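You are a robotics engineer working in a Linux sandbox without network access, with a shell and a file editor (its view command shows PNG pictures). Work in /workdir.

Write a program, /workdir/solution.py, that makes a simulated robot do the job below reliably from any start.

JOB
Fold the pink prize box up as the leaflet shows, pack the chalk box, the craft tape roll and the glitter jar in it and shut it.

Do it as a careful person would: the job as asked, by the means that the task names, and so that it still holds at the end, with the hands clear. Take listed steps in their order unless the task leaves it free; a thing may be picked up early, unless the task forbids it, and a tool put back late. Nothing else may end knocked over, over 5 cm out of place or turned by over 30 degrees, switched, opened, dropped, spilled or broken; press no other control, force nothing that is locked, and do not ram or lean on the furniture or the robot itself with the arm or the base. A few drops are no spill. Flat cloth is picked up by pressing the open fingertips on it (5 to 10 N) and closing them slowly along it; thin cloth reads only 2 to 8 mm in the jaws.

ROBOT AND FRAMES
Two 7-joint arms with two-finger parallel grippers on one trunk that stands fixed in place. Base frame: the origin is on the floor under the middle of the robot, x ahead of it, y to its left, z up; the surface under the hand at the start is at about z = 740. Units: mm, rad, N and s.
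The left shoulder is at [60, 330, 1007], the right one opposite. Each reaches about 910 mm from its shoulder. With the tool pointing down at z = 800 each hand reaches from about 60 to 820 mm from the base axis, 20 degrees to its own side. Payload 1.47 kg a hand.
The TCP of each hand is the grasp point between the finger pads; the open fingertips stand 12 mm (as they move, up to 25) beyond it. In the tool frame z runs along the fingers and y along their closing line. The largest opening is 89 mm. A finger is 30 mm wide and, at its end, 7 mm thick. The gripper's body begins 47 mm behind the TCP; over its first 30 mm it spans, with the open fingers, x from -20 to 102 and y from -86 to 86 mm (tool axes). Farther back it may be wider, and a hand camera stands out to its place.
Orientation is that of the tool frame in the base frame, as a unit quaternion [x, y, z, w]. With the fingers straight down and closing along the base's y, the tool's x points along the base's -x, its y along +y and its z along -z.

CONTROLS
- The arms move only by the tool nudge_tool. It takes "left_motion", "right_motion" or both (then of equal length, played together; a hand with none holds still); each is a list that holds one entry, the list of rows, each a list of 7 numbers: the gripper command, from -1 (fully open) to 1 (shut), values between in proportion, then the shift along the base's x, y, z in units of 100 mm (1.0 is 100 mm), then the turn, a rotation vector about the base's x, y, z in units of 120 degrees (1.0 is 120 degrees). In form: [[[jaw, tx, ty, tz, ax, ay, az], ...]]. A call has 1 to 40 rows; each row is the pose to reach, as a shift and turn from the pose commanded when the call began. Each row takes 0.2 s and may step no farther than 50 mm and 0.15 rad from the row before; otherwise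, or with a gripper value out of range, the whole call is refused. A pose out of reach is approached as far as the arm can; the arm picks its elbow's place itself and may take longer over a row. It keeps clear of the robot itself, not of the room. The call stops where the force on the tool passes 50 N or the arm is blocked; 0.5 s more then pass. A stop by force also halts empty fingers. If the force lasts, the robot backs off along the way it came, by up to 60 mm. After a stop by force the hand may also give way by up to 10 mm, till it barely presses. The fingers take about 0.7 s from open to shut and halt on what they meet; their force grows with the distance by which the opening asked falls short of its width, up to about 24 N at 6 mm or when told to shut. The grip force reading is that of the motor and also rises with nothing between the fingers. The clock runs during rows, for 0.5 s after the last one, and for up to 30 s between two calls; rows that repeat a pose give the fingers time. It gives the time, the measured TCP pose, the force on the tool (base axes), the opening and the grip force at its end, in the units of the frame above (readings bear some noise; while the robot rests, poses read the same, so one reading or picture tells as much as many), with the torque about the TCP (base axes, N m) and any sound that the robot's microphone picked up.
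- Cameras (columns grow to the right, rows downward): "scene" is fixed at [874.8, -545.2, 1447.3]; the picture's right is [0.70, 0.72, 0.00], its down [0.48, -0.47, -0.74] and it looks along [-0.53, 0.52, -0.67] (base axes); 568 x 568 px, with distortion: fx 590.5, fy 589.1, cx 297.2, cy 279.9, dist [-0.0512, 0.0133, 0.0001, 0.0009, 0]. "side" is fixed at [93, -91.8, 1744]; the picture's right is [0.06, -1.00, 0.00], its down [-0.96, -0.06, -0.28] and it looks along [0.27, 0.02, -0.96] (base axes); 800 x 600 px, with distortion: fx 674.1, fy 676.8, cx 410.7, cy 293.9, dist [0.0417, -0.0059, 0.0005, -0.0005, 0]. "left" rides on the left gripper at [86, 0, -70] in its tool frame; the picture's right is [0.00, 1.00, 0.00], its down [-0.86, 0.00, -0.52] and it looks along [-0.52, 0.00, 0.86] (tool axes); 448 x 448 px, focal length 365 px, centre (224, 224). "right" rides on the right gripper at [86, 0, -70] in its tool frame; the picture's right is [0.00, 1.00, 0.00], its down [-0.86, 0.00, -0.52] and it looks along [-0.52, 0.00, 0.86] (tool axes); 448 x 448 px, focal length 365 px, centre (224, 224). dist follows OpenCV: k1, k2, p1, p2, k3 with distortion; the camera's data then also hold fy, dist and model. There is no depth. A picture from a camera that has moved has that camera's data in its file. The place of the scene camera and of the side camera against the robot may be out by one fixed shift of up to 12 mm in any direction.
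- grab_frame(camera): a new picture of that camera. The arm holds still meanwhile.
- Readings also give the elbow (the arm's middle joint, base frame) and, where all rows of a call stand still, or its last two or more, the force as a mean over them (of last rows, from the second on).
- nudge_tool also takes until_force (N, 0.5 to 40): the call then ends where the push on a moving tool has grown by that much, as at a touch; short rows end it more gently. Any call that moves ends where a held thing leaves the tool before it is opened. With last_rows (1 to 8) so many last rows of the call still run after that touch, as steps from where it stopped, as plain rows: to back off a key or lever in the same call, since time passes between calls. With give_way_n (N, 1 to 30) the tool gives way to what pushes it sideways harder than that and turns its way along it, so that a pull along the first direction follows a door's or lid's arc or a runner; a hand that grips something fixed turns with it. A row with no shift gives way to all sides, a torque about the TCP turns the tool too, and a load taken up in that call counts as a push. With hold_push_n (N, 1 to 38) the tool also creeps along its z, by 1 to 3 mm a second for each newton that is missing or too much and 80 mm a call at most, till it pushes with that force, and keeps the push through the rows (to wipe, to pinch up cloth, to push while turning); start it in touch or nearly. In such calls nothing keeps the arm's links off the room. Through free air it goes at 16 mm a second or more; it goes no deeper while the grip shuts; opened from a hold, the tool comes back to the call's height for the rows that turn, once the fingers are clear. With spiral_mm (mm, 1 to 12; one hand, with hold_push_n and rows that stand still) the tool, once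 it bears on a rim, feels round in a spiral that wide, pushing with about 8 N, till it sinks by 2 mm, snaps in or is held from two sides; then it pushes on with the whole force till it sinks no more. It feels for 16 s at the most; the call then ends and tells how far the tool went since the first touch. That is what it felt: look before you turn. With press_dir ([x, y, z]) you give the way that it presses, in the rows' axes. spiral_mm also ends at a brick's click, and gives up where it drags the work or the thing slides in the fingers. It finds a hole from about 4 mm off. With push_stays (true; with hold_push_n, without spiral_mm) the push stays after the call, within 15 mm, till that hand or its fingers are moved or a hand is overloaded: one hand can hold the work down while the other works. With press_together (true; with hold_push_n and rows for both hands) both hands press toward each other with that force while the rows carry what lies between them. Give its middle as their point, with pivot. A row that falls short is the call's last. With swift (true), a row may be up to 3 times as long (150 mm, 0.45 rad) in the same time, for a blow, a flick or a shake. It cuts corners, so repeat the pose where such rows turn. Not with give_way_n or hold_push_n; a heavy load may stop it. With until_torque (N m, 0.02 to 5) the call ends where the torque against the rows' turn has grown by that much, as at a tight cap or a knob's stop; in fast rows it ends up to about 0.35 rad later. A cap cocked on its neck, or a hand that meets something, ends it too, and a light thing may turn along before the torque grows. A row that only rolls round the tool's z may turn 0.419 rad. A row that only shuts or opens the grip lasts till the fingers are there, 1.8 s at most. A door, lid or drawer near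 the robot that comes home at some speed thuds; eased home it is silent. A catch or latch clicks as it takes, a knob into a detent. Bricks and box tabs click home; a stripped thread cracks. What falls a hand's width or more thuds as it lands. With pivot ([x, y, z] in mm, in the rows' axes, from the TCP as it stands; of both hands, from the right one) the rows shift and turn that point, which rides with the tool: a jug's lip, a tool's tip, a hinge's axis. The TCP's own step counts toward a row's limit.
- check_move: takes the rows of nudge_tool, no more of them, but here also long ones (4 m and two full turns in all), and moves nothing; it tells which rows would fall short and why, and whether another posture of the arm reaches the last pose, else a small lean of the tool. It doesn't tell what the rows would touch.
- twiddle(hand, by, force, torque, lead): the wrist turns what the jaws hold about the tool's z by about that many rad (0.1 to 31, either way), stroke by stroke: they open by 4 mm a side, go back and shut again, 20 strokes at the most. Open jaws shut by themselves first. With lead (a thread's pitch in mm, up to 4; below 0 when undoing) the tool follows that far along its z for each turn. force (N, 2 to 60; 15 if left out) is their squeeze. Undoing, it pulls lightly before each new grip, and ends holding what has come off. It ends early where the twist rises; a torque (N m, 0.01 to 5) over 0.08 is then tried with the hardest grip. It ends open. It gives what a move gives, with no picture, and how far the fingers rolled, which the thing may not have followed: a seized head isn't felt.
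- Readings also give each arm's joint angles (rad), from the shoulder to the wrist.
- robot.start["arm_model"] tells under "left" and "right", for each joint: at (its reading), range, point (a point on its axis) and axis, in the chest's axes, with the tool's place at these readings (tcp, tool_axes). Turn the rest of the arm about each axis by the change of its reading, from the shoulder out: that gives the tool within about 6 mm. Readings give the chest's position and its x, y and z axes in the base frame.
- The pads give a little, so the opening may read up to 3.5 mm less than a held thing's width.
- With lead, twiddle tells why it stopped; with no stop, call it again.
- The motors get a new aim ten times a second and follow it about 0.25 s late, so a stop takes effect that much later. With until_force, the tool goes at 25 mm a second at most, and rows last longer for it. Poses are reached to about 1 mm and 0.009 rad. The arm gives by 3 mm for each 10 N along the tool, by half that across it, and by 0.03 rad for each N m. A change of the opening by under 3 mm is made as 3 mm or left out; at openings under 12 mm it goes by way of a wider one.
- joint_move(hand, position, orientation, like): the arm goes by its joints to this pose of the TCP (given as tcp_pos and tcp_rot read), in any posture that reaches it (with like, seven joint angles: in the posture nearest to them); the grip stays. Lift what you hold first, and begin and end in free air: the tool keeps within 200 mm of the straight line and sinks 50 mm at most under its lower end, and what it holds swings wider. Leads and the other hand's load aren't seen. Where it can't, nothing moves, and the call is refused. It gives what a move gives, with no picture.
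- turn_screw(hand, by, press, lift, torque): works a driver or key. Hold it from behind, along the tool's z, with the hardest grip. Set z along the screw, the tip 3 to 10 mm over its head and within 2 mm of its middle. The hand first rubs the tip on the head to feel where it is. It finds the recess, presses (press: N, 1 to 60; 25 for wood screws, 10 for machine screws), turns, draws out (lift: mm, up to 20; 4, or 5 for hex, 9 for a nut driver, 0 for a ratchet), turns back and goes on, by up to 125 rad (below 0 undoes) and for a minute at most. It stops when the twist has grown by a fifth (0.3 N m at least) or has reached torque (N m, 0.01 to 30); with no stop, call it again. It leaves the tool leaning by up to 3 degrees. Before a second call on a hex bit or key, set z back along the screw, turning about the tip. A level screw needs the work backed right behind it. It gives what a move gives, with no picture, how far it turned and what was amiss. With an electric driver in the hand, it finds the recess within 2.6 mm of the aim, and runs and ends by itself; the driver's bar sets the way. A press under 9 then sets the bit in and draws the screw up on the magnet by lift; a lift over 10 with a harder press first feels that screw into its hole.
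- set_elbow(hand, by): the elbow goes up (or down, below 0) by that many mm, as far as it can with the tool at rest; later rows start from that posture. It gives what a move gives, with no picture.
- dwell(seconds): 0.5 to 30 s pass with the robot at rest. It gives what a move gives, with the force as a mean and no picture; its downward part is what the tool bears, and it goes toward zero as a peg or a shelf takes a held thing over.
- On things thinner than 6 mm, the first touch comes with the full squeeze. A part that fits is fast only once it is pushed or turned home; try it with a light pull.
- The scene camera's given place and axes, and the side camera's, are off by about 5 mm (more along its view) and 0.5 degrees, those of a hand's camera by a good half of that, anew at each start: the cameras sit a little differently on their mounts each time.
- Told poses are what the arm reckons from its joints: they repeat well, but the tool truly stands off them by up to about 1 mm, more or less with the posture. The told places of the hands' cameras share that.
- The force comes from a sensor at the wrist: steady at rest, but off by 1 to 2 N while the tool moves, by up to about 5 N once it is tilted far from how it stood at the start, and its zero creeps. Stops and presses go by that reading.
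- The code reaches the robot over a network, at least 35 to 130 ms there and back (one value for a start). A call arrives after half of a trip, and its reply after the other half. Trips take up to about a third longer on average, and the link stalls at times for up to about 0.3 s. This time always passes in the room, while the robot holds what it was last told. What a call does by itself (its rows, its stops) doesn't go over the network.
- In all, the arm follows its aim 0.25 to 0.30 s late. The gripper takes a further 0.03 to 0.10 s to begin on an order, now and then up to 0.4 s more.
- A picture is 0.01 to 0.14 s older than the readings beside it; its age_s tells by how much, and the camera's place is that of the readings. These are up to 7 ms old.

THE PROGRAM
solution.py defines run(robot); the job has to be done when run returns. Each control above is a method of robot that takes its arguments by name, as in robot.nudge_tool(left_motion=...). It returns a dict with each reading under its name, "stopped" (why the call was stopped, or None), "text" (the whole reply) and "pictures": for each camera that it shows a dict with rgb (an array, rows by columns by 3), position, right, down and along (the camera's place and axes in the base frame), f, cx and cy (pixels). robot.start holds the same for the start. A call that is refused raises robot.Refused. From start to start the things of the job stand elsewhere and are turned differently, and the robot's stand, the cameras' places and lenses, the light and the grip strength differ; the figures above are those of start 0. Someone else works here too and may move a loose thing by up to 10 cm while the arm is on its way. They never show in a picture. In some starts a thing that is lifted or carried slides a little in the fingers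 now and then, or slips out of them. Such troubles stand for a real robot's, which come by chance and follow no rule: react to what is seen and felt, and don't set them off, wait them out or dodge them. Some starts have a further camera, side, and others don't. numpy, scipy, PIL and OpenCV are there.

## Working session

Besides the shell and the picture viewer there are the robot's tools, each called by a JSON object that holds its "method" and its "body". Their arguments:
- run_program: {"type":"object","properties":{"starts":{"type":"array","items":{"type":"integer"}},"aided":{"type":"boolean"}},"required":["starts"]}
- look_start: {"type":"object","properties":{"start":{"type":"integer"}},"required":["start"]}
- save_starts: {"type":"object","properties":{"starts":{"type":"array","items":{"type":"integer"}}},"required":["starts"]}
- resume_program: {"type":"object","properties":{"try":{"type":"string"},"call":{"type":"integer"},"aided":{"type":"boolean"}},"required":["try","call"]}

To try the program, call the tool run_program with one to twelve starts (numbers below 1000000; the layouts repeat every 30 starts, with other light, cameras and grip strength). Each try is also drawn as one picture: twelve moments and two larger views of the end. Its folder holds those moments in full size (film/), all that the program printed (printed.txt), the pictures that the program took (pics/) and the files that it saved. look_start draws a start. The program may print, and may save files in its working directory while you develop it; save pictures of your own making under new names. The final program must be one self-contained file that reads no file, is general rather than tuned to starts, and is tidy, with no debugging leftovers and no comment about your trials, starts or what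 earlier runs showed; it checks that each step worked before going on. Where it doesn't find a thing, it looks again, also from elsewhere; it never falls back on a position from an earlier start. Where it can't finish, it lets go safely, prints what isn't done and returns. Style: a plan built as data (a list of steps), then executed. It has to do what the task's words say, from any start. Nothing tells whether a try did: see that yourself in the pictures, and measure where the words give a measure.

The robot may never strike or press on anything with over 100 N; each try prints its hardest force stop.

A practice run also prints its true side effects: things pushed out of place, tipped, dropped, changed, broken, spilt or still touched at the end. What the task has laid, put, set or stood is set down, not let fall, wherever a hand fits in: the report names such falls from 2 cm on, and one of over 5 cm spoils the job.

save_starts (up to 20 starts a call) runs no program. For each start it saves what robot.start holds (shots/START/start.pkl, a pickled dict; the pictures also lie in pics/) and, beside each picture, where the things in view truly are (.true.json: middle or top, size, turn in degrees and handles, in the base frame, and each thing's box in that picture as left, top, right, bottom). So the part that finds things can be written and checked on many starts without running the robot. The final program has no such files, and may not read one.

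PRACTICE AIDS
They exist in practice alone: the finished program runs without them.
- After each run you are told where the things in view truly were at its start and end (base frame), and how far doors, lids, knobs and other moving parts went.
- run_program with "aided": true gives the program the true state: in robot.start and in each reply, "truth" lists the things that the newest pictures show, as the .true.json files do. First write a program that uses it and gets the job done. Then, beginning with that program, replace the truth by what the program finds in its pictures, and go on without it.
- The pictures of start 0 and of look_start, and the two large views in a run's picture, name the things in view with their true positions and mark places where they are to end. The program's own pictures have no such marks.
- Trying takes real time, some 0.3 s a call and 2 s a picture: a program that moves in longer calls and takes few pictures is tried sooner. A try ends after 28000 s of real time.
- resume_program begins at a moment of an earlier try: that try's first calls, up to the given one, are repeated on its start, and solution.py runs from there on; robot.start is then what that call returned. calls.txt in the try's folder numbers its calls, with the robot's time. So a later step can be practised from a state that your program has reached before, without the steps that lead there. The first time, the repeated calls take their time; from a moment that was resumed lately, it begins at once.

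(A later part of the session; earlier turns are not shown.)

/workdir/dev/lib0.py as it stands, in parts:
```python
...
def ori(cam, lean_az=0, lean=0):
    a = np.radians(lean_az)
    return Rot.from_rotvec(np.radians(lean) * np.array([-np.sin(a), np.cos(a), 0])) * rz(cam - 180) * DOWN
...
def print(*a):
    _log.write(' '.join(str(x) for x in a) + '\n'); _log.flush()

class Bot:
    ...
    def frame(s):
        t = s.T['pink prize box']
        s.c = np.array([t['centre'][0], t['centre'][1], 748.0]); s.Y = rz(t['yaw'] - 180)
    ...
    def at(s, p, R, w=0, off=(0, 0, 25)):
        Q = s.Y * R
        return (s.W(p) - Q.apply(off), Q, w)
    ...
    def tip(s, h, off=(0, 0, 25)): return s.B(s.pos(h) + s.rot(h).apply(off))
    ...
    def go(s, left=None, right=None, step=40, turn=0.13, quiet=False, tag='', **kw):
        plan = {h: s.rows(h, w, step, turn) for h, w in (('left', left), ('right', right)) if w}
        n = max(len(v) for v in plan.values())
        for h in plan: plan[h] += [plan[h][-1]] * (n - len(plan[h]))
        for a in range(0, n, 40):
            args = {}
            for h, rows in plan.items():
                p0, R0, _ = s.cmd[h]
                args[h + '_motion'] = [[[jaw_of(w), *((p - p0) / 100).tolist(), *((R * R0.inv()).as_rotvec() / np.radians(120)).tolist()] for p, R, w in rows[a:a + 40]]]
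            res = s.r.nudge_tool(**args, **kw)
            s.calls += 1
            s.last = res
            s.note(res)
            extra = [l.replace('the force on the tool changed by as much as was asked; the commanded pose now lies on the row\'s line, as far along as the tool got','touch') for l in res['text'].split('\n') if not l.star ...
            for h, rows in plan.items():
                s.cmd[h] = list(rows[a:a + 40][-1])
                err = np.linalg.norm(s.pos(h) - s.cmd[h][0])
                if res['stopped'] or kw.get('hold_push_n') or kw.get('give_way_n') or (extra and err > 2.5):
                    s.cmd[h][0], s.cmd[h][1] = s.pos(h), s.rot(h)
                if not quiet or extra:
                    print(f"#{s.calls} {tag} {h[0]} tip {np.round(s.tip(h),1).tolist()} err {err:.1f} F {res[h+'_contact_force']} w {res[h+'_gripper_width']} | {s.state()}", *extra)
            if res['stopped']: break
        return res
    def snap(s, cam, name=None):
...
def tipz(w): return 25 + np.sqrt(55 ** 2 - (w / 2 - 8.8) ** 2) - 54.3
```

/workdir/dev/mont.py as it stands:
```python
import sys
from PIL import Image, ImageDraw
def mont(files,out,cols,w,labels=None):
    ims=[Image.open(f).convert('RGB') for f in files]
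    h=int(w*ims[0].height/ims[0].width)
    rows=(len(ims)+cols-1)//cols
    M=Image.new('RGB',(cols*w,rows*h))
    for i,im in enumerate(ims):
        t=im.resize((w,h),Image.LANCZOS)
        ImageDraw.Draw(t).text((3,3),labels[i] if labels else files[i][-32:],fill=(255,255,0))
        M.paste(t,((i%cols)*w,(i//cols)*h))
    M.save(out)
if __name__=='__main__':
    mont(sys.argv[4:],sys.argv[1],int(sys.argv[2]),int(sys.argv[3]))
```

```bash
cd /workdir; R=$(ls -d runs/* | tail -1); cat $R/log.txt
```

```text
#3  l tip [30.4, 19.2, 10.6] err 20.6 F [-0.1, 0.8, 1.3] w 0.0 | ~box 402 -148 749 y179 t0 stopped in row 5 (left hand): touch
#4  l tip [30.4, 19.5, 9.7] err 6.1 F [-3.7, 4.9, 12.7] w 0.0 | ~box 402 -148 749 y179 t0
#5 snap 01 scene ~box 402 -148 749 y179 t0
#6  r tip [-110.2, -10.0, -0.3] err 6.1 F [-0.5, -0.2, 0.6] w 60.4 | ~box 402 -148 749 y179 t0 stopped in row 6 (right hand): touch
#7  r tip [-104.1, -11.1, -0.5] err 1.2 F [-0.7, -0.2, 0.5] w 60.4 | ~box 402 -148 749 y179 t0
[-134.4  -11.1   -0. ]
#8  r tip [-103.3, -10.7, -0.6] err 1.3 F [-3.1, -1.1, 1.4] w 60.8 | ~box 402 -148 749 y179 t0
[-1.335e+02 -1.070e+01 -1.000e-01]
#9  r tip [-101.5, -11.2, -0.9] err 1.5 F [-4.2, -0.3, 2.2] w 61.2 | ~box 404 -148 749 y179 t0
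[-131.7  -11.2   -0.3]
#10  r tip [-100.6, -10.9, -0.8] err 1.6 F [-5.4, 0.4, 2.7] w 61.6 | ~box 405 -148 749 y179 t0
[-130.8  -11.    -0.2]
#11 2 r tip [-99.7, -11.1, 1.0] err 1.3 F [-1.7, -0.6, -0.7] w 60.4 | SR=2 ~box 406 -148 749 y179 t0
#12 4 r tip [-98.4, -9.8, 3.4] err 0.8 F [-0.2, 0.2, 0.7] w 60.0 | SR=1 ~box 406 -148 749 y179 t0
#13 6 r tip [-98.6, -10.4, 4.5] err 0.7 F [0.1, 0.2, 0.4] w 60.0 | SR=1 ~box 406 -148 749 y179 t0
#14 10 r tip [-97.9, -10.0, 7.9] err 0.7 F [-0.3, 0.3, -0.2] w 60.0 | SR=1 ~box 406 -148 749 y179 t0
#15 15 r tip [-97.6, -10.8, 11.5] err 1.0 F [0.1, 0.2, -0.4] w 60.0 | SR=1 ~box 406 -148 749 y179 t0
#16 20 r tip [-96.5, -10.6, 15.1] err 1.2 F [-0.1, 0.4, -0.3] w 60.0 | SR=1 ~box 406 -148 749 y179 t0
#17 30 r tip [-92.7, -9.9, 23.1] err 0.5 F [0.0, 0.2, 0.1] w 60.0 | SR=1 ~box 406 -148 749 y179 t0
#18 snap 02 scene SR=1 ~box 406 -148 749 y179 t0
#19 -120 r tip [-89.7, -10.4, 22.9] err 0.8 F [-0.5, -0.1, 0.2] w 60.0 | SR=1 ~box 406 -148 749 y179 t0
#20 -110 r tip [-79.0, -10.3, 22.5] err 1.4 F [-0.3, 0.0, 0.1] w 60.0 | SR=1 ~box 406 -148 749 y179 t0
#21 -100 r tip [-69.8, -10.7, 22.7] err 1.2 F [-0.2, 0.1, 0.4] w 60.0 | SR=1 ~box 406 -148 749 y179 t0
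#22 -94 r tip [-63.2, -10.5, 23.0] err 0.9 F [-0.1, 0.1, 0.3] w 60.0 | SR=1 ~box 406 -148 749 y179 t0
#23 -88 r tip [-57.7, -11.0, 22.6] err 1.4 F [-0.2, 0.4, 0.2] w 60.0 | SR=1 ~box 406 -148 749 y179 t0
#24 -84 r tip [-52.9, -10.9, 22.9] err 1.4 F [0.0, 0.1, 0.1] w 60.0 | SR=1 ~box 406 -148 749 y179 t0
#25 back r tip [-84.7, -11.0, 23.2] err 1.1 F [-0.2, 0.6, 0.1] w 60.0 | SR=1 ~box 406 -148 749 y179 t0
#26 later r tip [-85.2, -10.3, 23.2] err 0.8 F [-0.2, 0.5, -0.2] w 60.0 | SR=1 ~box 406 -148 749 y179 t0
#27 snap 03 scene SR=1 ~box 406 -148 749 y179 t0
```

```bash
cd /workdir; R=$(ls -d runs/* | tail -1); python3 -c "
import pickle,glob
for f in sorted(glob.glob('$R/v_*.pkl')):
    r=pickle.load(open(f,'rb'))['res']; print(f,{k:v for k,v in r.items() if k.startswith('left')}, list(r))
"; python3 dev/mont.py dev/m1.png 2 700 $R/v_01*.png $R/v_02*.png
```

```text
runs/010_start0/v_01_scene.pkl {} ['stopped', 'text', 'taken', 'truth']
runs/010_start0/v_02_scene.pkl {} ['stopped', 'text', 'taken', 'truth']
runs/010_start0/v_03_scene.pkl {} ['stopped', 'text', 'taken', 'truth']
```

View /workdir/dev/m1.png

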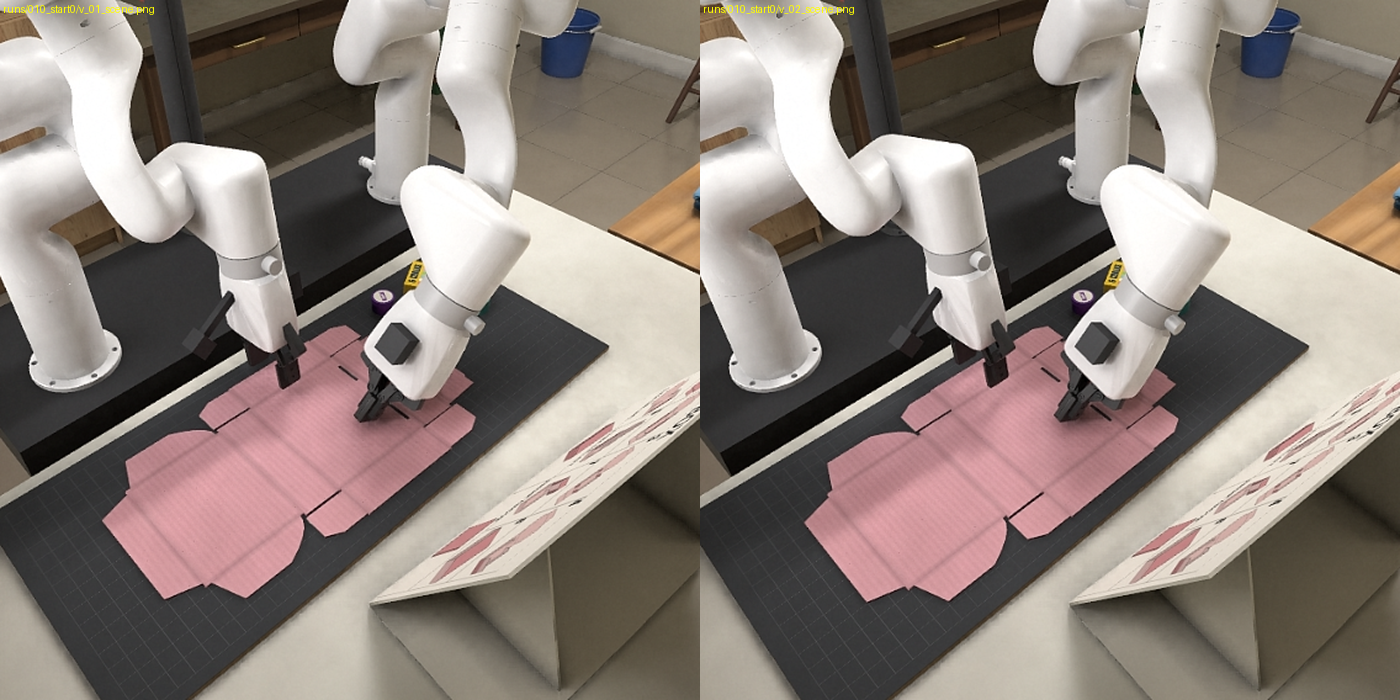

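```bash
cd /workdir; python3 - <<'E'
s=open('dev/lib0.py').read()
s=s.replace("""w {res[h+'_gripper_width']} |""","""w {res[h+'_gripper_width']} o{res[('left' if h=='right' else 'right')+'_contact_force']} |""")
open('dev/lib0.py','w').write(s)
E
cat > dev/e2.py <<'E'

def run(robot):
    b = Bot(robot); b.frame()
    b.go(left=[((420, 250, 1050), ori(-90), 0), (None, ori(0), 0), (None, ori(80), 0)], right=[((330, -330, 1050), ori(90), 0), (None, ori(0), 0), (None, ori(-90), 0)], quiet=True)
    L = ori(90, 70, 35)
    R = ori(-90, 180, 6)
    w = 60
    off = (0, -w / 2, tipz(w))
    if R.apply(off)[0] > 0: off = (0, w / 2, tipz(w))
    def P(u, z): return b.at((u, -10, z), R, w, off)
    b.go(left=[b.at((30, 20, 150), L), b.at((30, 20, 16), L)], right=[P(-140, 100), P(-140, 8)], quiet=True)
    b.go(left=[b.at((30, 20, -10), L)], step=3, until_force=5)
    b.go(left=[(None, None, None)] * 5, hold_push_n=15, press_dir=[0, 0, -1], push_stays=True)
    b.snap('scene')
    b.go(right=[P(-140, -6)], step=2, until_force=3)
    z = b.tip('right', off)[2] + 0.7
    b.go(right=[P(-135, z)])
    for i in range(2):
        b.go(right=[(None, None, None)] * 4, hold_push_n=5, press_dir=[1, 0, 0])
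        print(b.tip('right', off).round(1), b.tip('left').round(1))
    u = b.tip('right', off)[0]
    for a0, a in ((0, 3), (3, 8), (8, 15), (15, 25)):
        t, t0 = np.radians([a, a0])
        p = b.cmd['right'][0] + 47 * np.array([np.cos(t0) - np.cos(t), 0, np.sin(t) - np.sin(t0)])
        b.go(right=[(p, None, None)], step=1, tag=str(a), hold_push_n=5, press_dir=[1, 0, 0])
        print(b.tip('right', off).round(1), b.tip('left').round(1))
    b.snap('scene')
    for u in (-120, -110, -100, -94, -88, -84):
        b.go(right=[P(u, 22)], step=5, tag=u)
    b.go(right=[P(-115, 22)], step=10, tag='back')
    robot.dwell(seconds=3)
    b.go(right=[P(-116, 22)], step=10, tag='later')
    b.snap('scene')
E
cat dev/lib0.py dev/e2.py > solution.py
```

```text
(no output)
```

{"method": "run_program", "body": {"starts": [0], "aided": true}}

```text
start 0: the program ran to its end; ended at 40 s after 24 calls; force stops 0; side effects: prize is still touched; picture: runs/011_start0/film.png
truly, at the start (base frame, mm): pink prize box middle [402.0, -148.0, 749.0], turned 179.0 degrees; chalk box middle [289.0, 131.0, 758.0], turned 120.0 degrees; pink prize box inside top [402.0, -150.0, 751.0], turned 179.0 degrees; craft tape roll middle [384.0, 150.0, 758.0], turned -35.0 degrees; glitter jar middle [291.0, 49.0, 760.0], turned 150.0 degrees; pink prize box back wall middle [400.0, -244.0, 749.0], turned to -0.0 degrees (shut 90.0, open 0.0); pink prize box left back ear middle [510.0, -245.0, 749.0], turned to 0.0 degrees (shut 90.0, open 0.0); project board middle [401.0, -160.0, 744.0], turned -91.0 degrees; pink prize box left side middle [512.0, -150.0, 749.0], turned to 0.0 degrees (shut 90.0, open 0.0); pink prize box lid middle [398.0, -334.0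, 749.0], turned to 0.0 degrees (shut 90.0, open 0.0); pink prize box left lid wing middle [499.0, -339.0, 749.0], turned to 0.0 degrees (shut 90.0, open 0.0); pink prize box right back ear middle [290.0, -241.0, 749.0], turned to 0.0 degrees (shut 90.0, open 0.0); pink prize box right side middle [291.0, -146.0, 749.0], turned to 0.0 degrees (shut 90.0, open 0.0); pink prize box right lid wing middle [298.0, -336.0, 749.0], turned to 0.0 degrees (shut 90.0, open 0.0); pink prize box front wall middle [403.0, -52.0, 749.0], turned to -0.0 degrees (shut 90.0, open 0.0); pink prize box lid flap middle [397.0, -420.0, 749.0], turned to 0.0 degrees (shut 90.0, open 0.0)
truly, at the end (base frame, mm): pink prize box middle [403.0, -149.0, 749.0], turned 179.0 degrees; chalk box middle [290.0, 131.0, 758.0], turned 120.0 degrees; pink prize box inside top [403.0, -151.0, 751.0], turned 179.0 degrees; craft tape roll middle [384.0, 149.0, 758.0], turned -35.0 degrees; glitter jar middle [291.0, 49.0, 760.0], turned 150.0 degrees; pink prize box right side middle [293.0, -148.0, 749.0], turned to 0.0 degrees (shut 90.0, open 0.0); project board middle [402.0, -160.0, 744.0], turned -91.0 degrees; pink prize box front wall middle [405.0, -53.0, 749.0], turned to 0.0 degrees (shut 90.0, open 0.0); pink prize box left side middle [514.0, -150.0, 749.0], turned to 0.0 degrees (shut 90.0, open 0.0); pink prize box right back ear middle [292.0, -243.0, 749.0], turned to 0.0 degrees (shut 90.0, open 0.0); pink prize box wall top middle [405.0, -26.0, 750.0], turned to -0.0 degrees (shut 90.0, open 0.0); pink prize box left front ear middle [515.0, -53.0, 750.0], turned to 0.0 degrees (shut 90.0, open 0.0); pink prize box right front ear middle [294.0, -50.0, 749.0], turned to 0.0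 degrees (shut 90.0, open 0.0); pink prize box inner wall middle [405.0, 1.0, 750.0], turned to -0.0 degrees (shut 90.0, open 0.0); pink prize box back wall middle [402.0, -245.0, 749.0], turned to 0.0 degrees (shut 90.0, open 0.0); pink prize box left back ear middle [512.0, -246.0, 749.0], turned to 0.0 degrees (shut 90.0, open 0.0)
truly, parts that move: pink prize box back wall turns from 90 (shut) to 0 (open) degrees: -0 at the start, -0 to -0 on the way, 0 at the end; pink prize box left back ear turns from 90 (shut) to 0 (open) degrees: 0 at the start, 0 to 0 on the way, 0 at the end; pink prize box left side turns from 90 (shut) to 0 (open) degrees: 0 at the start, 0 to 0 on the way, 0 at the end; pink prize box lid turns from 90 (shut) to 0 (open) degrees: 0 at the start, 0 to 0 on the way, 0 at the end; pink prize box left lid wing turns from 90 (shut) to 0 (open) degrees: 0 at the start, 0 to 0 on the way, 0 at the end; pink prize box right back ear turns from 90 (shut) to 0 (open) degrees: 0 at the start, 0 to 0 on the way, 0 at the end; pink prize box right side turns from 90 (shut) to 0 (open) degrees: 0 at the start, 0 to 7.1 on the way, 0 at the end; pink prize box right lid wing turns from 90 (shut) to 0 (open) degrees: 0 at the start, 0 to 0 on the way, 0 at the end
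```

```bash
cd /workdir; R=$(ls -d runs/* | tail -1); cat $R/log.txt
```

```text
#3  l tip [30.4, 19.2, 10.6] err 20.6 F [-0.3, 1.0, 1.3] w 0.0 o[-0.1, 0.6, 0.6] | ~box 402 -148 749 y179 t0 stopped in row 5 (left hand): touch
#4  l tip [30.5, 19.3, 9.7] err 1.0 F [-4.6, 6.1, 15.5] w 0.0 o[0.1, 0.5, 0.6] | ~box 402 -148 749 y179 t0
#5 snap 01 scene ~box 402 -148 749 y179 t0
#6  r tip [-110.6, -10.3, -0.6] err 5.9 F [0.0, 0.0, 0.4] w 60.0 o[-4.5, 5.9, 15.6] | ~box 402 -148 749 y179 t0 stopped in row 6 (right hand): touch
#7  r tip [-104.7, -10.0, -0.4] err 0.5 F [-0.1, 0.3, -0.1] w 60.0 o[-4.4, 5.8, 15.6] | ~box 402 -148 749 y179 t0
#8  r tip [-103.0, -10.9, -0.6] err 2.2 F [-5.0, 0.2, 0.1] w 61.2 o[-3.8, 5.3, 15.0] | ~box 402 -148 749 y179 t0
[-1.332e+02 -1.090e+01 -1.000e-01] [30.9 19.1  9.7]
#9  r tip [-103.0, -11.0, -0.6] err 0.1 F [-4.8, 0.0, 0.2] w 61.2 o[-3.7, 5.1, 14.9] | ~box 402 -148 749 y179 t0
[-1.332e+02 -1.100e+01 -1.000e-01] [31.  19.1  9.7]
#10 3 r tip [-102.6, -10.9, 1.2] err 0.7 F [-5.1, -0.4, -0.8] w 61.2 o[-3.3, 4.8, 14.5] | SR=2 ~box 403 -149 749 y179 t0
[-132.8  -10.9    1.7] [31.4 18.7  9.7]
#11 8 r tip [-101.6, -11.2, 5.7] err 0.8 F [-4.3, 0.8, -1.4] w 60.8 o[-1.5, 1.9, 13.0] | SR=7 ~box 403 -149 749 y179 t0
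[-131.8  -11.2    6.2] [31.8 18.7  9.7]
#12 15 r tip [-94.0, -10.4, 12.1] err 6.4 F [0.0, 0.3, 0.0] w 60.0 o[-1.9, 2.3, 13.7] | ~box 403 -149 749 y179 t0
[-124.2  -10.3   12.5] [31.8 18.6  9.7]
#13 25 r tip [-72.6, -9.5, 20.2] err 18.6 F [-0.5, 0.3, 0.2] w 60.0 o[-2.7, 3.3, 16.1] | ~box 403 -149 749 y179 t0
[-102.8   -9.4   20.6] [31.9 18.6  9.7]
#14 snap 02 scene ~box 403 -149 749 y179 t0
#15 -120 r tip [-90.2, -10.0, 21.5] err 0.4 F [-0.1, 0.4, 0.3] w 60.0 o[-2.6, 3.3, 15.5] | ~box 403 -149 749 y179 t0
#16 -110 r tip [-79.9, -9.7, 21.9] err 0.4 F [-0.3, 0.0, 0.1] w 60.0 o[-2.5, 3.1, 16.0] | ~box 403 -149 749 y179 t0
#17 -100 r tip [-70.2, -10.5, 21.0] err 0.9 F [0.1, 0.3, 0.3] w 60.0 o[-2.6, 3.3, 16.0] | ~box 403 -149 749 y179 t0
#18 -94 r tip [-64.1, -9.7, 21.8] err 0.5 F [-0.2, 0.1, 0.4] w 60.0 o[-2.3, 2.9, 15.4] | ~box 403 -149 749 y179 t0
#19 -88 r tip [-58.6, -10.2, 21.8] err 0.9 F [-0.6, 0.2, 0.1] w 60.0 o[-2.5, 3.3, 15.9] | ~box 403 -149 749 y179 t0
#20 -84 r tip [-53.6, -10.3, 22.0] err 0.5 F [-0.5, 0.4, 0.1] w 60.0 o[-2.5, 3.3, 15.9] | ~box 403 -149 749 y179 t0
#21 back r tip [-85.0, -10.7, 21.4] err 0.8 F [-0.3, 0.3, 0.4] w 60.0 o[-2.2, 2.9, 15.4] | ~box 403 -149 749 y179 t0
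#22 later r tip [-85.9, -9.8, 21.4] err 0.3 F [0.2, 0.4, 0.0] w 60.0 o[-2.3, 2.9, 15.7] | ~box 403 -149 749 y179 t0
#23 snap 03 scene ~box 403 -149 749 y179 t0
```

```bash
cd /workdir; cat >> dev/lib0.py <<'E'

STILL = (None, None, None)
def hold(b, h, u, v, R, f=20, hgt=12):
    b.go(**{h: [b.at((u, v, hgt + 5), R)]}, quiet=True)
    b.go(**{h: [b.at((u, v, -10), R)]}, step=3, until_force=5, quiet=True)
    b.go(**{h: [STILL] * 5}, hold_push_n=f, press_dir=[0, 0, -1], push_stays=True, tag='hold')

def pad(R, w, n):
    off = np.array([0, -w / 2, tipz(w)])
    if R.apply([0, 1, 0])[:2] @ np.array(n)[:2] < 0: off[1] *= -1
    return off
E
cat > dev/e2.py <<'E'

def lift(b, h, e, n, R, w, F, r, angs, step, ratchet=False):
    off = pad(R, w, n); e = np.array(e, float); n = np.array(n, float)
    def P(s, z): return b.at((*(e + s * n), z), R, w, off)
    b.go(**{h: [P(-6, 80), P(-6, 6)]}, quiet=True)
    b.go(**{h: [P(-6, -6)]}, step=2, until_force=3, quiet=True)
    z = b.tip(h, off)[2] + 0.3
    N = b.Y.apply([*n, 0])
    for k in range(2 if ratchet else 1):
        b.go(**{h: [P(-1, z)]}, quiet=True)
        b.go(**{h: [STILL] * 4}, hold_push_n=F, press_dir=N.tolist())
        a0 = 0
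        for a in ([4] if ratchet and k == 0 else angs):
            t, t0 = np.radians([a, a0]); a0 = a
            p = b.cmd[h][0] + r * ((np.cos(t0) - np.cos(t)) * N + [0, 0, np.sin(t) - np.sin(t0)])
            b.go(**{h: [(p, None, None)]}, step=step, tag=str(a), hold_push_n=F, press_dir=N.tolist())
            print('    ', b.tip(h, off).round(1))
        if ratchet and k == 0:
            b.go(**{h: [P(-3, z + 3), P(-3, z)]}, step=3, tag='ratchet')
    return P

def run(robot):
    b = Bot(robot); b.frame()
    b.go(left=[((420, 250, 1050), ori(-90), 0), (None, ori(0), 0), (None, ori(80), 0)], right=[((330, -330, 1050), ori(90), 0), (None, ori(0), 0), (None, ori(-90), 0)], quiet=True)
    L = ori(90, 90, 35)
    b.go(left=[b.at((0, 30, 150), L)], quiet=True)
    hold(b, 'left', 0, 30, L, 25)
    b.snap('scene')
    P = lift(b, 'right', (-134, -20), (1, 0), ori(-90, 180, 5), 60, 9, 47, [6, 12, 20], 2)
    b.go(right=[P(-2, 14)], tag='off')
    b.go(right=[P(-2, 1), P(6, 1), P(14, 12), P(24, 20), P(34, 22)], step=4, tag='plow')
    b.go(right=[P(0, 22)], step=8, tag='off')
    b.go(right=[P(0, 100)], quiet=True)
    P = lift(b, 'right', (135, -20), (-1, 0), ori(-90, 0, 4), 70, 6, 47, [6, 12, 20], 2, True)
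    b.go(right=[P(-2, 14)], tag='off')
    b.go(right=[P(-2, 1), P(6, 1), P(14, 12), P(24, 20), P(34, 22)], step=4, tag='plow')
    b.go(right=[P(0, 22)], step=8, tag='off')
    b.snap('scene')
E
cat dev/lib0.py dev/e2.py > solution.py
```

```text
(no output)
```

{"method": "run_program", "body": {"starts": [0], "aided": true}}

```text
start 0: the program ran to its end; ended at 54 s after 32 calls; force stops 0; side effects: prize is still touched; picture: runs/012_start0/film.png
truly, at the start (base frame, mm): pink prize box middle [402.0, -148.0, 749.0], turned 179.0 degrees; chalk box middle [289.0, 131.0, 758.0], turned 120.0 degrees; pink prize box inside top [402.0, -150.0, 751.0], turned 179.0 degrees; craft tape roll middle [384.0, 150.0, 758.0], turned -35.0 degrees; glitter jar middle [291.0, 49.0, 760.0], turned 150.0 degrees; pink prize box back wall middle [400.0, -244.0, 749.0], turned to -0.0 degrees (shut 90.0, open 0.0); pink prize box left back ear middle [510.0, -245.0, 749.0], turned to 0.0 degrees (shut 90.0, open 0.0); project board middle [401.0, -160.0, 744.0], turned -91.0 degrees; pink prize box left side middle [512.0, -150.0, 749.0], turned to 0.0 degrees (shut 90.0, open 0.0); pink prize box lid middle [398.0, -334.0, 749.0], turned to 0.0 degrees (shut 90.0, open 0.0); pink prize box left lid wing middle [499.0, -339.0, 749.0], turned to 0.0 degrees (shut 90.0, open 0.0); pink prize box right back ear middle [290.0, -241.0, 749.0], turned to 0.0 degrees (shut 90.0, open 0.0); pink prize box right side middle [291.0, -146.0, 749.0], turned to 0.0 degrees (shut 90.0, open 0.0); pink prize box right lid wing middle [298.0, -336.0, 749.0], turned to 0.0 degrees (shut 90.0, open 0.0); pink prize box front wall middle [403.0, -52.0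, 749.0], turned to -0.0 degrees (shut 90.0, open 0.0); pink prize box lid flap middle [397.0, -420.0, 749.0], turned to 0.0 degrees (shut 90.0, open 0.0)
truly, at the end (base frame, mm): pink prize box middle [404.0, -150.0, 749.0], turned 180.0 degrees; chalk box middle [290.0, 131.0, 758.0], turned 120.0 degrees; pink prize box inside top [404.0, -152.0, 751.0], turned 180.0 degrees; craft tape roll middle [384.0, 149.0, 758.0], turned -35.0 degrees; glitter jar middle [291.0, 49.0, 760.0], turned 150.0 degrees; pink prize box left side middle [515.0, -151.0, 749.0], turned to 0.0 degrees (shut 90.0, open 0.0); pink prize box front wall middle [405.0, -54.0, 749.0], turned to 0.0 degrees (shut 90.0, open 0.0); project board middle [402.0, -160.0, 744.0], turned -91.0 degrees; pink prize box wall top middle [405.0, -27.0, 750.0], turned to -0.0 degrees (shut 90.0, open 0.0); pink prize box left back ear middle [514.0, -246.0, 749.0], turned to 0.0 degrees (shut 90.0, open 0.0); pink prize box inner wall middle [405.0, 0.0, 750.0], turned to -0.0 degrees (shut 90.0, open 0.0); pink prize box right side middle [293.0, -149.0, 749.0], turned to 0.0 degrees (shut 90.0, open 0.0); pink prize box left front ear middle [515.0, -53.0, 749.0], turned to 0.0 degrees (shut 90.0, open 0.0); pink prize box right front ear middle [294.0, -51.0, 750.0], turned to 0.0 degrees (shut 90.0, open 0.0); pink prize box back wall middle [403.0, -246.0, 749.0], turned to 0.0 degrees (shut 90.0, open 0.0); pink prize box left lid wing middle [503.0, -340.0, 749.0], turned to 0.0 degrees (shut 90.0, open 0.0)
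truly, parts that move: pink prize box back wall turns from 90 (shut) to 0 (open) degrees: -0 at the start, -0 to -0 on the way, 0 at the end; pink prize box left back ear turns from 90 (shut) to 0 (open) degrees: 0 at the start, 0 to 0 on the way, 0 at the end; pink prize box left side turns from 90 (shut) to 0 (open) degrees: 0 at the start, 0 to 11.3 on the way, 0 at the end; pink prize box lid turns from 90 (shut) to 0 (open) degrees: 0 at the start, 0 to 0 on the way, 0 at the end; pink prize box left lid wing turns from 90 (shut) to 0 (open) degrees: 0 at the start, 0 to 0 on the way, 0 at the end; pink prize box right back ear turns from 90 (shut) to 0 (open) degrees: 0 at the start, 0 to 0 on the way, 0 at the end; pink prize box right side turns from 90 (shut) to 0 (open) degrees: 0 at the start, 0 to 9.1 on the way, 0 at the end; pink prize box right lid wing turns from 90 (shut) to 0 (open) degrees: 0 at the start, 0 to 0 on the way, 0 at the end
```

```bash
cd /workdir; R=$(ls -d runs/* | tail -1); cat $R/log.txt
```

```text
#4  l tip [0.3, 29.5, 10.4] err 20.4 F [-0.2, 1.0, 0.9] w 0.0 o[-0.6, 0.3, -0.1] | ~box 402 -148 749 y179 t0 stopped in row 5 (left hand): touch
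#5 hold l tip [0.5, 29.5, 10.0] err 0.4 F [-6.6, 8.7, 24.4] w 0.0 o[-0.5, 0.1, 0.0] | ~box 402 -148 749 y179 t0
#6 snap 01 scene ~box 402 -148 749 y179 t0
#8  r tip [-110.0, -20.2, -1.3] err 5.6 F [-0.1, 0.1, 0.4] w 60.0 o[-6.5, 8.5, 24.4] | ~box 402 -148 749 y179 t0 stopped in row 5 (right hand): touch
#10  r tip [-102.5, -20.8, -1.8] err 2.8 F [-8.7, 2.5, 2.6] w 62.0 o[-5.6, 7.5, 23.4] | ~box 402 -149 749 y179 t0
#11 6 r tip [-101.3, -21.7, 1.8] err 1.9 F [-7.5, 0.7, -0.9] w 61.6 o[-5.5, 7.5, 25.0] | SR=4 ~box 403 -149 749 y179 t0
     [-131.5  -21.9    3. ]
#12 12 r tip [-100.4, -22.1, 5.9] err 0.9 F [-9.0, -0.1, -1.5] w 62.0 o[-4.4, 6.1, 24.2] | SR=9 ~box 404 -149 749 y180 t0
     [-130.5  -22.3    7.2]
#13 20 r tip [-93.6, -20.7, 15.4] err 5.8 F [-0.1, 0.4, -0.1] w 60.0 o[-4.5, 5.5, 23.8] | ~box 404 -149 749 y180 t0
     [-123.8  -20.8   16.4]
#14 off r tip [-106.1, -19.9, 12.7] err 0.6 F [0.2, -0.2, 0.3] w 60.0 o[-4.2, 5.8, 23.9] | ~box 404 -149 749 y180 t0
#15 plow r tip [-69.8, -19.4, 20.4] err 0.8 F [-0.2, 0.2, 0.0] w 60.0 o[-3.7, 5.3, 23.6] | ~box 404 -149 749 y180 t0
#16 off r tip [-104.3, -19.6, 20.6] err 0.8 F [0.1, 0.0, 0.4] w 60.0 o[-3.9, 5.2, 23.7] | ~box 404 -149 749 y180 t0
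#19  r tip [104.9, -19.7, -4.0] err 5.5 F [-0.7, 0.1, 0.8] w 70.0 o[-3.6, 5.0, 23.7] | ~box 404 -149 749 y180 t0 stopped in row 6 (right hand): touch
#21  r tip [99.8, -19.9, -2.6] err 1.4 F [5.4, 0.1, 0.0] w 71.2 o[-3.8, 4.9, 23.9] | SL=2 ~box 404 -149 749 y180 t0
#22 4 r tip [99.6, -19.8, 0.4] err 0.3 F [5.8, -0.4, -1.1] w 71.2 o[-3.8, 4.9, 23.8] | SL=5 ~box 404 -150 749 y180 t0
     [134.9 -19.7   4.1]
#23 ratchet r tip [100.1, -19.9, -3.4] err 2.5 F [2.0, -0.2, 0.4] w 70.8 o[-3.6, 4.1, 23.1] | ~box 404 -150 749 y180 t0
#25  r tip [99.7, -19.9, -3.0] err 1.2 F [6.2, 0.6, -0.3] w 71.6 o[-3.9, 4.7, 23.8] | SL=1 ~box 404 -150 749 y180 t0
#26 6 r tip [99.1, -20.2, 1.8] err 0.3 F [6.2, 0.8, -0.5] w 71.6 o[-4.0, 4.8, 24.1] | SL=7 ~box 404 -150 749 y180 t0
     [134.5 -20.2   5.3]
#27 12 r tip [98.7, -20.1, 5.7] err 1.0 F [6.6, -0.1, -2.0] w 71.6 o[-3.7, 4.4, 23.6] | SL=11 ~box 404 -150 749 y180 t0
     [134.  -20.2   9.1]
#28 20 r tip [90.7, -19.9, 11.1] err 6.1 F [-0.5, 0.6, -0.2] w 70.0 o[-3.5, 4.4, 23.3] | ~box 404 -150 749 y180 t0
     [126.  -20.   14.2]
#29 off r tip [102.4, -20.5, 10.7] err 1.0 F [0.1, 0.3, 0.1] w 70.0 o[-3.6, 4.3, 23.5] | ~box 404 -150 749 y180 t0
#30 plow r tip [65.6, -20.4, 18.8] err 0.5 F [-0.3, 0.1, -0.1] w 70.0 o[-3.5, 4.5, 24.5] | ~box 404 -150 749 y180 t0
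#31 off r tip [100.6, -20.1, 19.0] err 1.1 F [-0.4, 0.3, 0.0] w 70.0 o[-3.9, 5.0, 25.6] | ~box 404 -150 749 y180 t0
#32 snap 02 scene ~box 404 -150 749 y180 t0
```

```bash
cd /workdir; cat > dev/e2.py <<'E'

def lift(b, h, e, n, R, w, F, r, tries, step):
    off = pad(R, w, n); e = np.array(e, float); n = np.array(n, float)
    def P(s, z): return b.at((*(e + s * n), z), R, w, off)
    b.go(**{h: [P(-8, 80), P(-8, 6)]}, quiet=True)
    b.go(**{h: [P(-8, -6)]}, step=2, until_force=3, quiet=True)
    z = b.tip(h, off)[2] + 0.0
    N = b.Y.apply([*n, 0])
    for angs in tries:
        b.go(**{h: [P(-1, z)]}, quiet=True)
        b.go(**{h: [STILL] * 4}, hold_push_n=F, press_dir=N.tolist())
        a0 = 0
        for a in angs:
            t, t0 = np.radians([a, a0]); a0 = a
            p = b.cmd[h][0] + r * ((np.cos(t0) - np.cos(t)) * N + [0, 0, np.sin(t) - np.sin(t0)])
            b.go(**{h: [(p, None, None)]}, step=step, tag=str(a), hold_push_n=F, press_dir=N.tolist())
            print('    ', b.tip(h, off).round(1))
        b.go(**{h: [P(-10, b.tip(h, off)[2]), P(-10, z)]}, step=6, tag='ratchet')
        print([(t['name'][-10:], t['now']) for t in b.now if 'side' in t['name'] and 'now' in t])
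    return P

def run(robot):
    b = Bot(robot); b.frame()
    b.go(left=[((420, 250, 1050), ori(-90), 0), (None, ori(0), 0), (None, ori(80), 0)], right=[((330, -330, 1050), ori(90), 0), (None, ori(0), 0), (None, ori(-90), 0)], quiet=True)
    L = ori(90, 90, 35)
    b.go(left=[b.at((0, 30, 150), L)], quiet=True)
    hold(b, 'left', 0, 30, L, 25)
    b.snap('scene')
    P = lift(b, 'right', (-134, -20), (1, 0), ori(-90, 180, 3), 89, 8, 47, [[8], [10], [7, 14, 22, 30]], 2)
    b.go(right=[P(0, 100)], quiet=True)
    P = lift(b, 'right', (135, -20), (-1, 0), ori(-90, 0, 3), 89, 13, 47, [[7, 13], [8, 16, 22, 30]], 2)
    b.snap('scene')
E
cat dev/lib0.py dev/e2.py > solution.py
```

```text
(no output)
```

{"method": "run_program", "body": {"starts": [0], "aided": true}}

```text
start 0: the program ran to its end; ended at 64 s after 39 calls; force stops 0; side effects: prize board is still touched; prize is still touched; picture: runs/013_start0/film.png
truly, at the start (base frame, mm): pink prize box middle [402.0, -148.0, 749.0], turned 179.0 degrees; chalk box middle [289.0, 131.0, 758.0], turned 120.0 degrees; pink prize box inside top [402.0, -150.0, 751.0], turned 179.0 degrees; craft tape roll middle [384.0, 150.0, 758.0], turned -35.0 degrees; glitter jar middle [291.0, 49.0, 760.0], turned 150.0 degrees; pink prize box back wall middle [400.0, -244.0, 749.0], turned to -0.0 degrees (shut 90.0, open 0.0); pink prize box left back ear middle [510.0, -245.0, 749.0], turned to 0.0 degrees (shut 90.0, open 0.0); project board middle [401.0, -160.0, 744.0], turned -91.0 degrees; pink prize box left side middle [512.0, -150.0, 749.0], turned to 0.0 degrees (shut 90.0, open 0.0); pink prize box lid middle [398.0, -334.0, 749.0], turned to 0.0 degrees (shut 90.0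, open 0.0); pink prize box left lid wing middle [499.0, -339.0, 749.0], turned to 0.0 degrees (shut 90.0, open 0.0); pink prize box right back ear middle [290.0, -241.0, 749.0], turned to 0.0 degrees (shut 90.0, open 0.0); pink prize box right side middle [291.0, -146.0, 749.0], turned to 0.0 degrees (shut 90.0, open 0.0); pink prize box right lid wing middle [298.0, -336.0, 749.0], turned to 0.0 degrees (shut 90.0, open 0.0); pink prize box front wall middle [403.0, -52.0, 749.0], turned to -0.0 degrees (shut 90.0, open 0.0); pink prize box lid flap middle [397.0, -420.0, 749.0], turned to 0.0 degrees (shut 90.0, open 0.0)
truly, at the end (base frame, mm): pink prize box middle [403.0, -151.0, 749.0], turned 179.0 degrees; chalk box middle [290.0, 131.0, 758.0], turned 120.0 degrees; pink prize box inside top [403.0, -152.0, 751.0], turned 179.0 degrees; craft tape roll middle [384.0, 149.0, 758.0], turned -35.0 degrees; glitter jar middle [291.0, 49.0, 760.0], turned 150.0 degrees; pink prize box left side middle [513.0, -153.0, 754.0], turned to 11.4 degrees (shut 90.0, open 0.0); pink prize box front wall middle [405.0, -55.0, 750.0], turned to 0.0 degrees (shut 90.0, open 0.0); project board middle [402.0, -160.0, 744.0], turned -91.0 degrees; pink prize box left back ear middle [511.0, -248.0, 754.0], turned to 0.0 degrees (shut 90.0, open 0.0); pink prize box wall top middle [405.0, -28.0, 750.0], turned to -0.0 degrees (shut 90.0, open 0.0); pink prize box inner wall middle [406.0, -1.0, 750.0], turned to -0.0 degrees (shut 90.0, open 0.0); pink prize box left front ear middle [515.0, -55.0, 754.0], turned to 0.0 degrees (shut 90.0, open 0.0); pink prize box right side middle [292.0, -149.0, 749.0], turned to 0.0 degrees (shut 90.0, open 0.0); pink prize box back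 wall middle [401.0, -247.0, 749.0], turned to 0.0 degrees (shut 90.0, open 0.0); pink prize box right front ear middle [294.0, -51.0, 750.0], turned to 0.0 degrees (shut 90.0, open 0.0); pink prize box left lid wing middle [500.0, -342.0, 749.0], turned to 0.0 degrees (shut 90.0, open 0.0)
truly, parts that move: pink prize box back wall turns from 90 (shut) to 0 (open) degrees: -0 at the start, -0 to -0 on the way, 0 at the end; pink prize box left back ear turns from 90 (shut) to 0 (open) degrees: 0 at the start, 0 to 0 on the way, 0 at the end; pink prize box left side turns from 90 (shut) to 0 (open) degrees: 0 at the start, 0 to 32.3 on the way, 11.4 at the end; pink prize box lid turns from 90 (shut) to 0 (open) degrees: 0 at the start, 0 to 0 on the way, 0 at the end; pink prize box left lid wing turns from 90 (shut) to 0 (open) degrees: 0 at the start, 0 to 0 on the way, 0 at the end; pink prize box right back ear turns from 90 (shut) to 0 (open) degrees: 0 at the start, 0 to 0 on the way, 0 at the end; pink prize box right side turns from 90 (shut) to 0 (open) degrees: 0 at the start, 0 to 11 on the way, 0 at the end; pink prize box right lid wing turns from 90 (shut) to 0 (open) degrees: 0 at the start, 0 to 0 on the way, 0 at the end
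```

```bash
cd /workdir; R=$(ls -d runs/* | tail -1); cat $R/log.txt
```

```text
#4  l tip [0.0, 29.6, 10.5] err 20.5 F [-0.1, 0.7, 0.9] w 0.0 o[-0.3, 0.3, 0.1] | ~box 402 -148 749 y179 t0 stopped in row 5 (left hand): touch
#5 hold l tip [0.2, 29.7, 9.7] err 0.8 F [-6.6, 8.5, 24.5] w 0.0 o[-0.3, 0.2, 0.1] | ~box 402 -148 749 y179 t0
#6 snap 01 scene ~box 402 -148 749 y179 t0
#8  r tip [-98.0, -20.6, -10.3] err 6.0 F [-0.1, 0.0, 0.3] w 88.8 o[-6.3, 8.4, 24.8] | ~box 402 -148 749 y179 t0 stopped in row 5 (right hand): touch
#10  r tip [-89.2, -19.4, -10.8] err 1.4 F [-8.5, 1.6, 5.3] w 89.2 o[-6.0, 7.8, 23.8] | ~box 402 -148 749 y179 t0
#11 8 r tip [-88.1, -20.5, -6.0] err 2.1 F [-6.3, 1.6, -0.9] w 88.8 o[-5.4, 7.2, 23.4] | SR=5 ~box 403 -149 749 y179 t0
     [-133.1  -20.3    4.4]
#12 ratchet r tip [-95.4, -19.4, -8.0] err 3.9 F [0.3, 0.1, 0.2] w 88.8 o[-5.1, 6.9, 23.4] | SR=1 ~box 403 -149 749 y179 t0
[('right side', 0.6), (' left side', 0.0)]
#14  r tip [-80.5, -19.0, -7.2] err 9.8 F [-2.5, -0.2, 3.8] w 88.8 o[-5.7, 7.7, 25.2] | ~box 403 -149 749 y179 t0
#15 10 r tip [-67.4, -19.4, 0.6] err 12.2 F [-0.5, 0.5, 0.2] w 88.8 o[-5.8, 7.5, 25.4] | ~box 403 -149 749 y179 t0
     [-112.6  -19.3   10.4]
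#16 ratchet r tip [-99.9, -19.8, -10.3] err 1.1 F [0.0, 0.2, 0.0] w 88.8 o[-5.7, 7.4, 25.4] | ~box 403 -149 749 y179 t0
[('right side', 0.0), (' left side', 0.0)]
#18  r tip [-88.0, -20.1, -10.8] err 2.3 F [-9.1, 1.7, 4.8] w 89.2 o[-5.2, 6.9, 24.7] | ~box 403 -149 749 y179 t0
#19 7 r tip [-87.7, -20.3, -6.9] err 1.8 F [-6.4, 2.0, -0.8] w 88.8 o[-5.0, 6.4, 24.3] | SR=5 ~box 403 -149 749 y179 t0
     [-132.7  -20.6    3.6]
#20 14 r tip [-86.1, -21.3, -1.3] err 1.1 F [-6.1, 0.6, -2.3] w 88.8 o[-4.5, 6.1, 24.2] | SR=11 ~box 404 -150 749 y180 t0
     [-131.1  -21.7    9.1]
#21 22 r tip [-79.6, -19.7, 6.9] err 5.0 F [-0.1, 0.4, 0.2] w 88.8 o[-4.2, 5.6, 24.0] | ~box 404 -150 749 y180 t0
     [-124.7  -20.    17.1]
#22 30 r tip [-63.3, -20.5, 13.3] err 13.4 F [-0.4, 0.2, 0.3] w 88.8 o[-4.0, 5.6, 23.8] | ~box 404 -150 749 y180 t0
     [-108.4  -20.7   23.4]
#23 ratchet r tip [-99.1, -19.5, -10.3] err 0.7 F [-0.6, -0.1, 0.2] w 88.8 o[-3.9, 5.5, 24.3] | ~box 404 -150 749 y180 t0
[('right side', 0.0), (' left side', 0.0)]
#26  r tip [98.2, -19.3, -10.6] err 5.6 F [-0.4, 0.1, 0.4] w 88.8 o[-3.7, 5.0, 23.4] | ~box 405 -150 749 y180 t0 stopped in row 5 (right hand): touch
#28  r tip [90.6, -20.4, -8.4] err 2.3 F [11.5, 1.1, -0.1] w 89.2 o[-4.1, 4.8, 23.9] | SL=3 ~box 404 -150 749 y179 t0
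#29 7 r tip [89.5, -21.0, -2.7] err 1.0 F [11.8, 0.3, 0.0] w 89.2 o[-4.2, 4.9, 24.1] | SL=10 ~box 404 -150 749 y179 t0
     [134.5 -21.1   7.9]
#30 13 r tip [88.6, -20.9, 1.8] err 0.4 F [12.5, -0.6, -0.4] w 89.2 o[-4.4, 4.8, 24.0] | SL=15 ~box 404 -150 749 y179 t0
     [133.6 -21.1  12.4]
#31 ratchet r tip [93.4, -19.4, -11.2] err 6.4 F [-0.3, -0.3, 3.7] w 89.2 o[-4.0, 4.5, 23.6] | SL=1 ~box 404 -150 749 y179 t0
[(' left side', 0.7), ('right side', 0.0)]
#33  r tip [89.8, -20.0, -9.7] err 1.5 F [12.3, 0.6, -0.1] w 89.2 o[-4.4, 4.5, 24.0] | SL=2 ~box 403 -151 749 y179 t0
#34 8 r tip [89.3, -20.1, -4.0] err 0.8 F [12.5, 0.7, -0.3] w 89.2 o[-4.4, 4.4, 24.1] | SL=9 ~box 403 -151 749 y179 t0
     [134.3 -20.3   6.4]
#35 16 r tip [87.4, -20.3, 2.6] err 0.6 F [12.3, 0.0, -0.2] w 89.2 o[-4.5, 4.5, 24.3] | SL=17 ~box 403 -151 749 y179 t0
     [132.4 -20.6  12.9]
#36 22 r tip [85.8, -20.8, 7.3] err 0.4 F [11.1, -0.5, 0.4] w 89.2 o[-4.7, 4.5, 24.1] | SL=23 ~box 403 -151 749 y179 t0
     [130.9 -20.9  17.6]
#37 30 r tip [82.0, -20.6, 14.1] err 1.4 F [10.8, -1.7, 1.9] w 89.2 o[-4.7, 4.3, 23.6] | SL=32 ~box 403 -151 749 y179 t0
     [127.  -20.8  24.4]
#38 ratchet r tip [94.5, -18.7, -11.9] err 5.6 F [0.5, -0.2, 4.6] w 89.6 o[-4.7, 4.2, 24.0] | SL=11 ~box 403 -151 749 y179 t0
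[(' left side', 11.4), ('right side', 0.0)]
#39 snap 02 scene SL=11 ~box 403 -151 749 y179 t0
```

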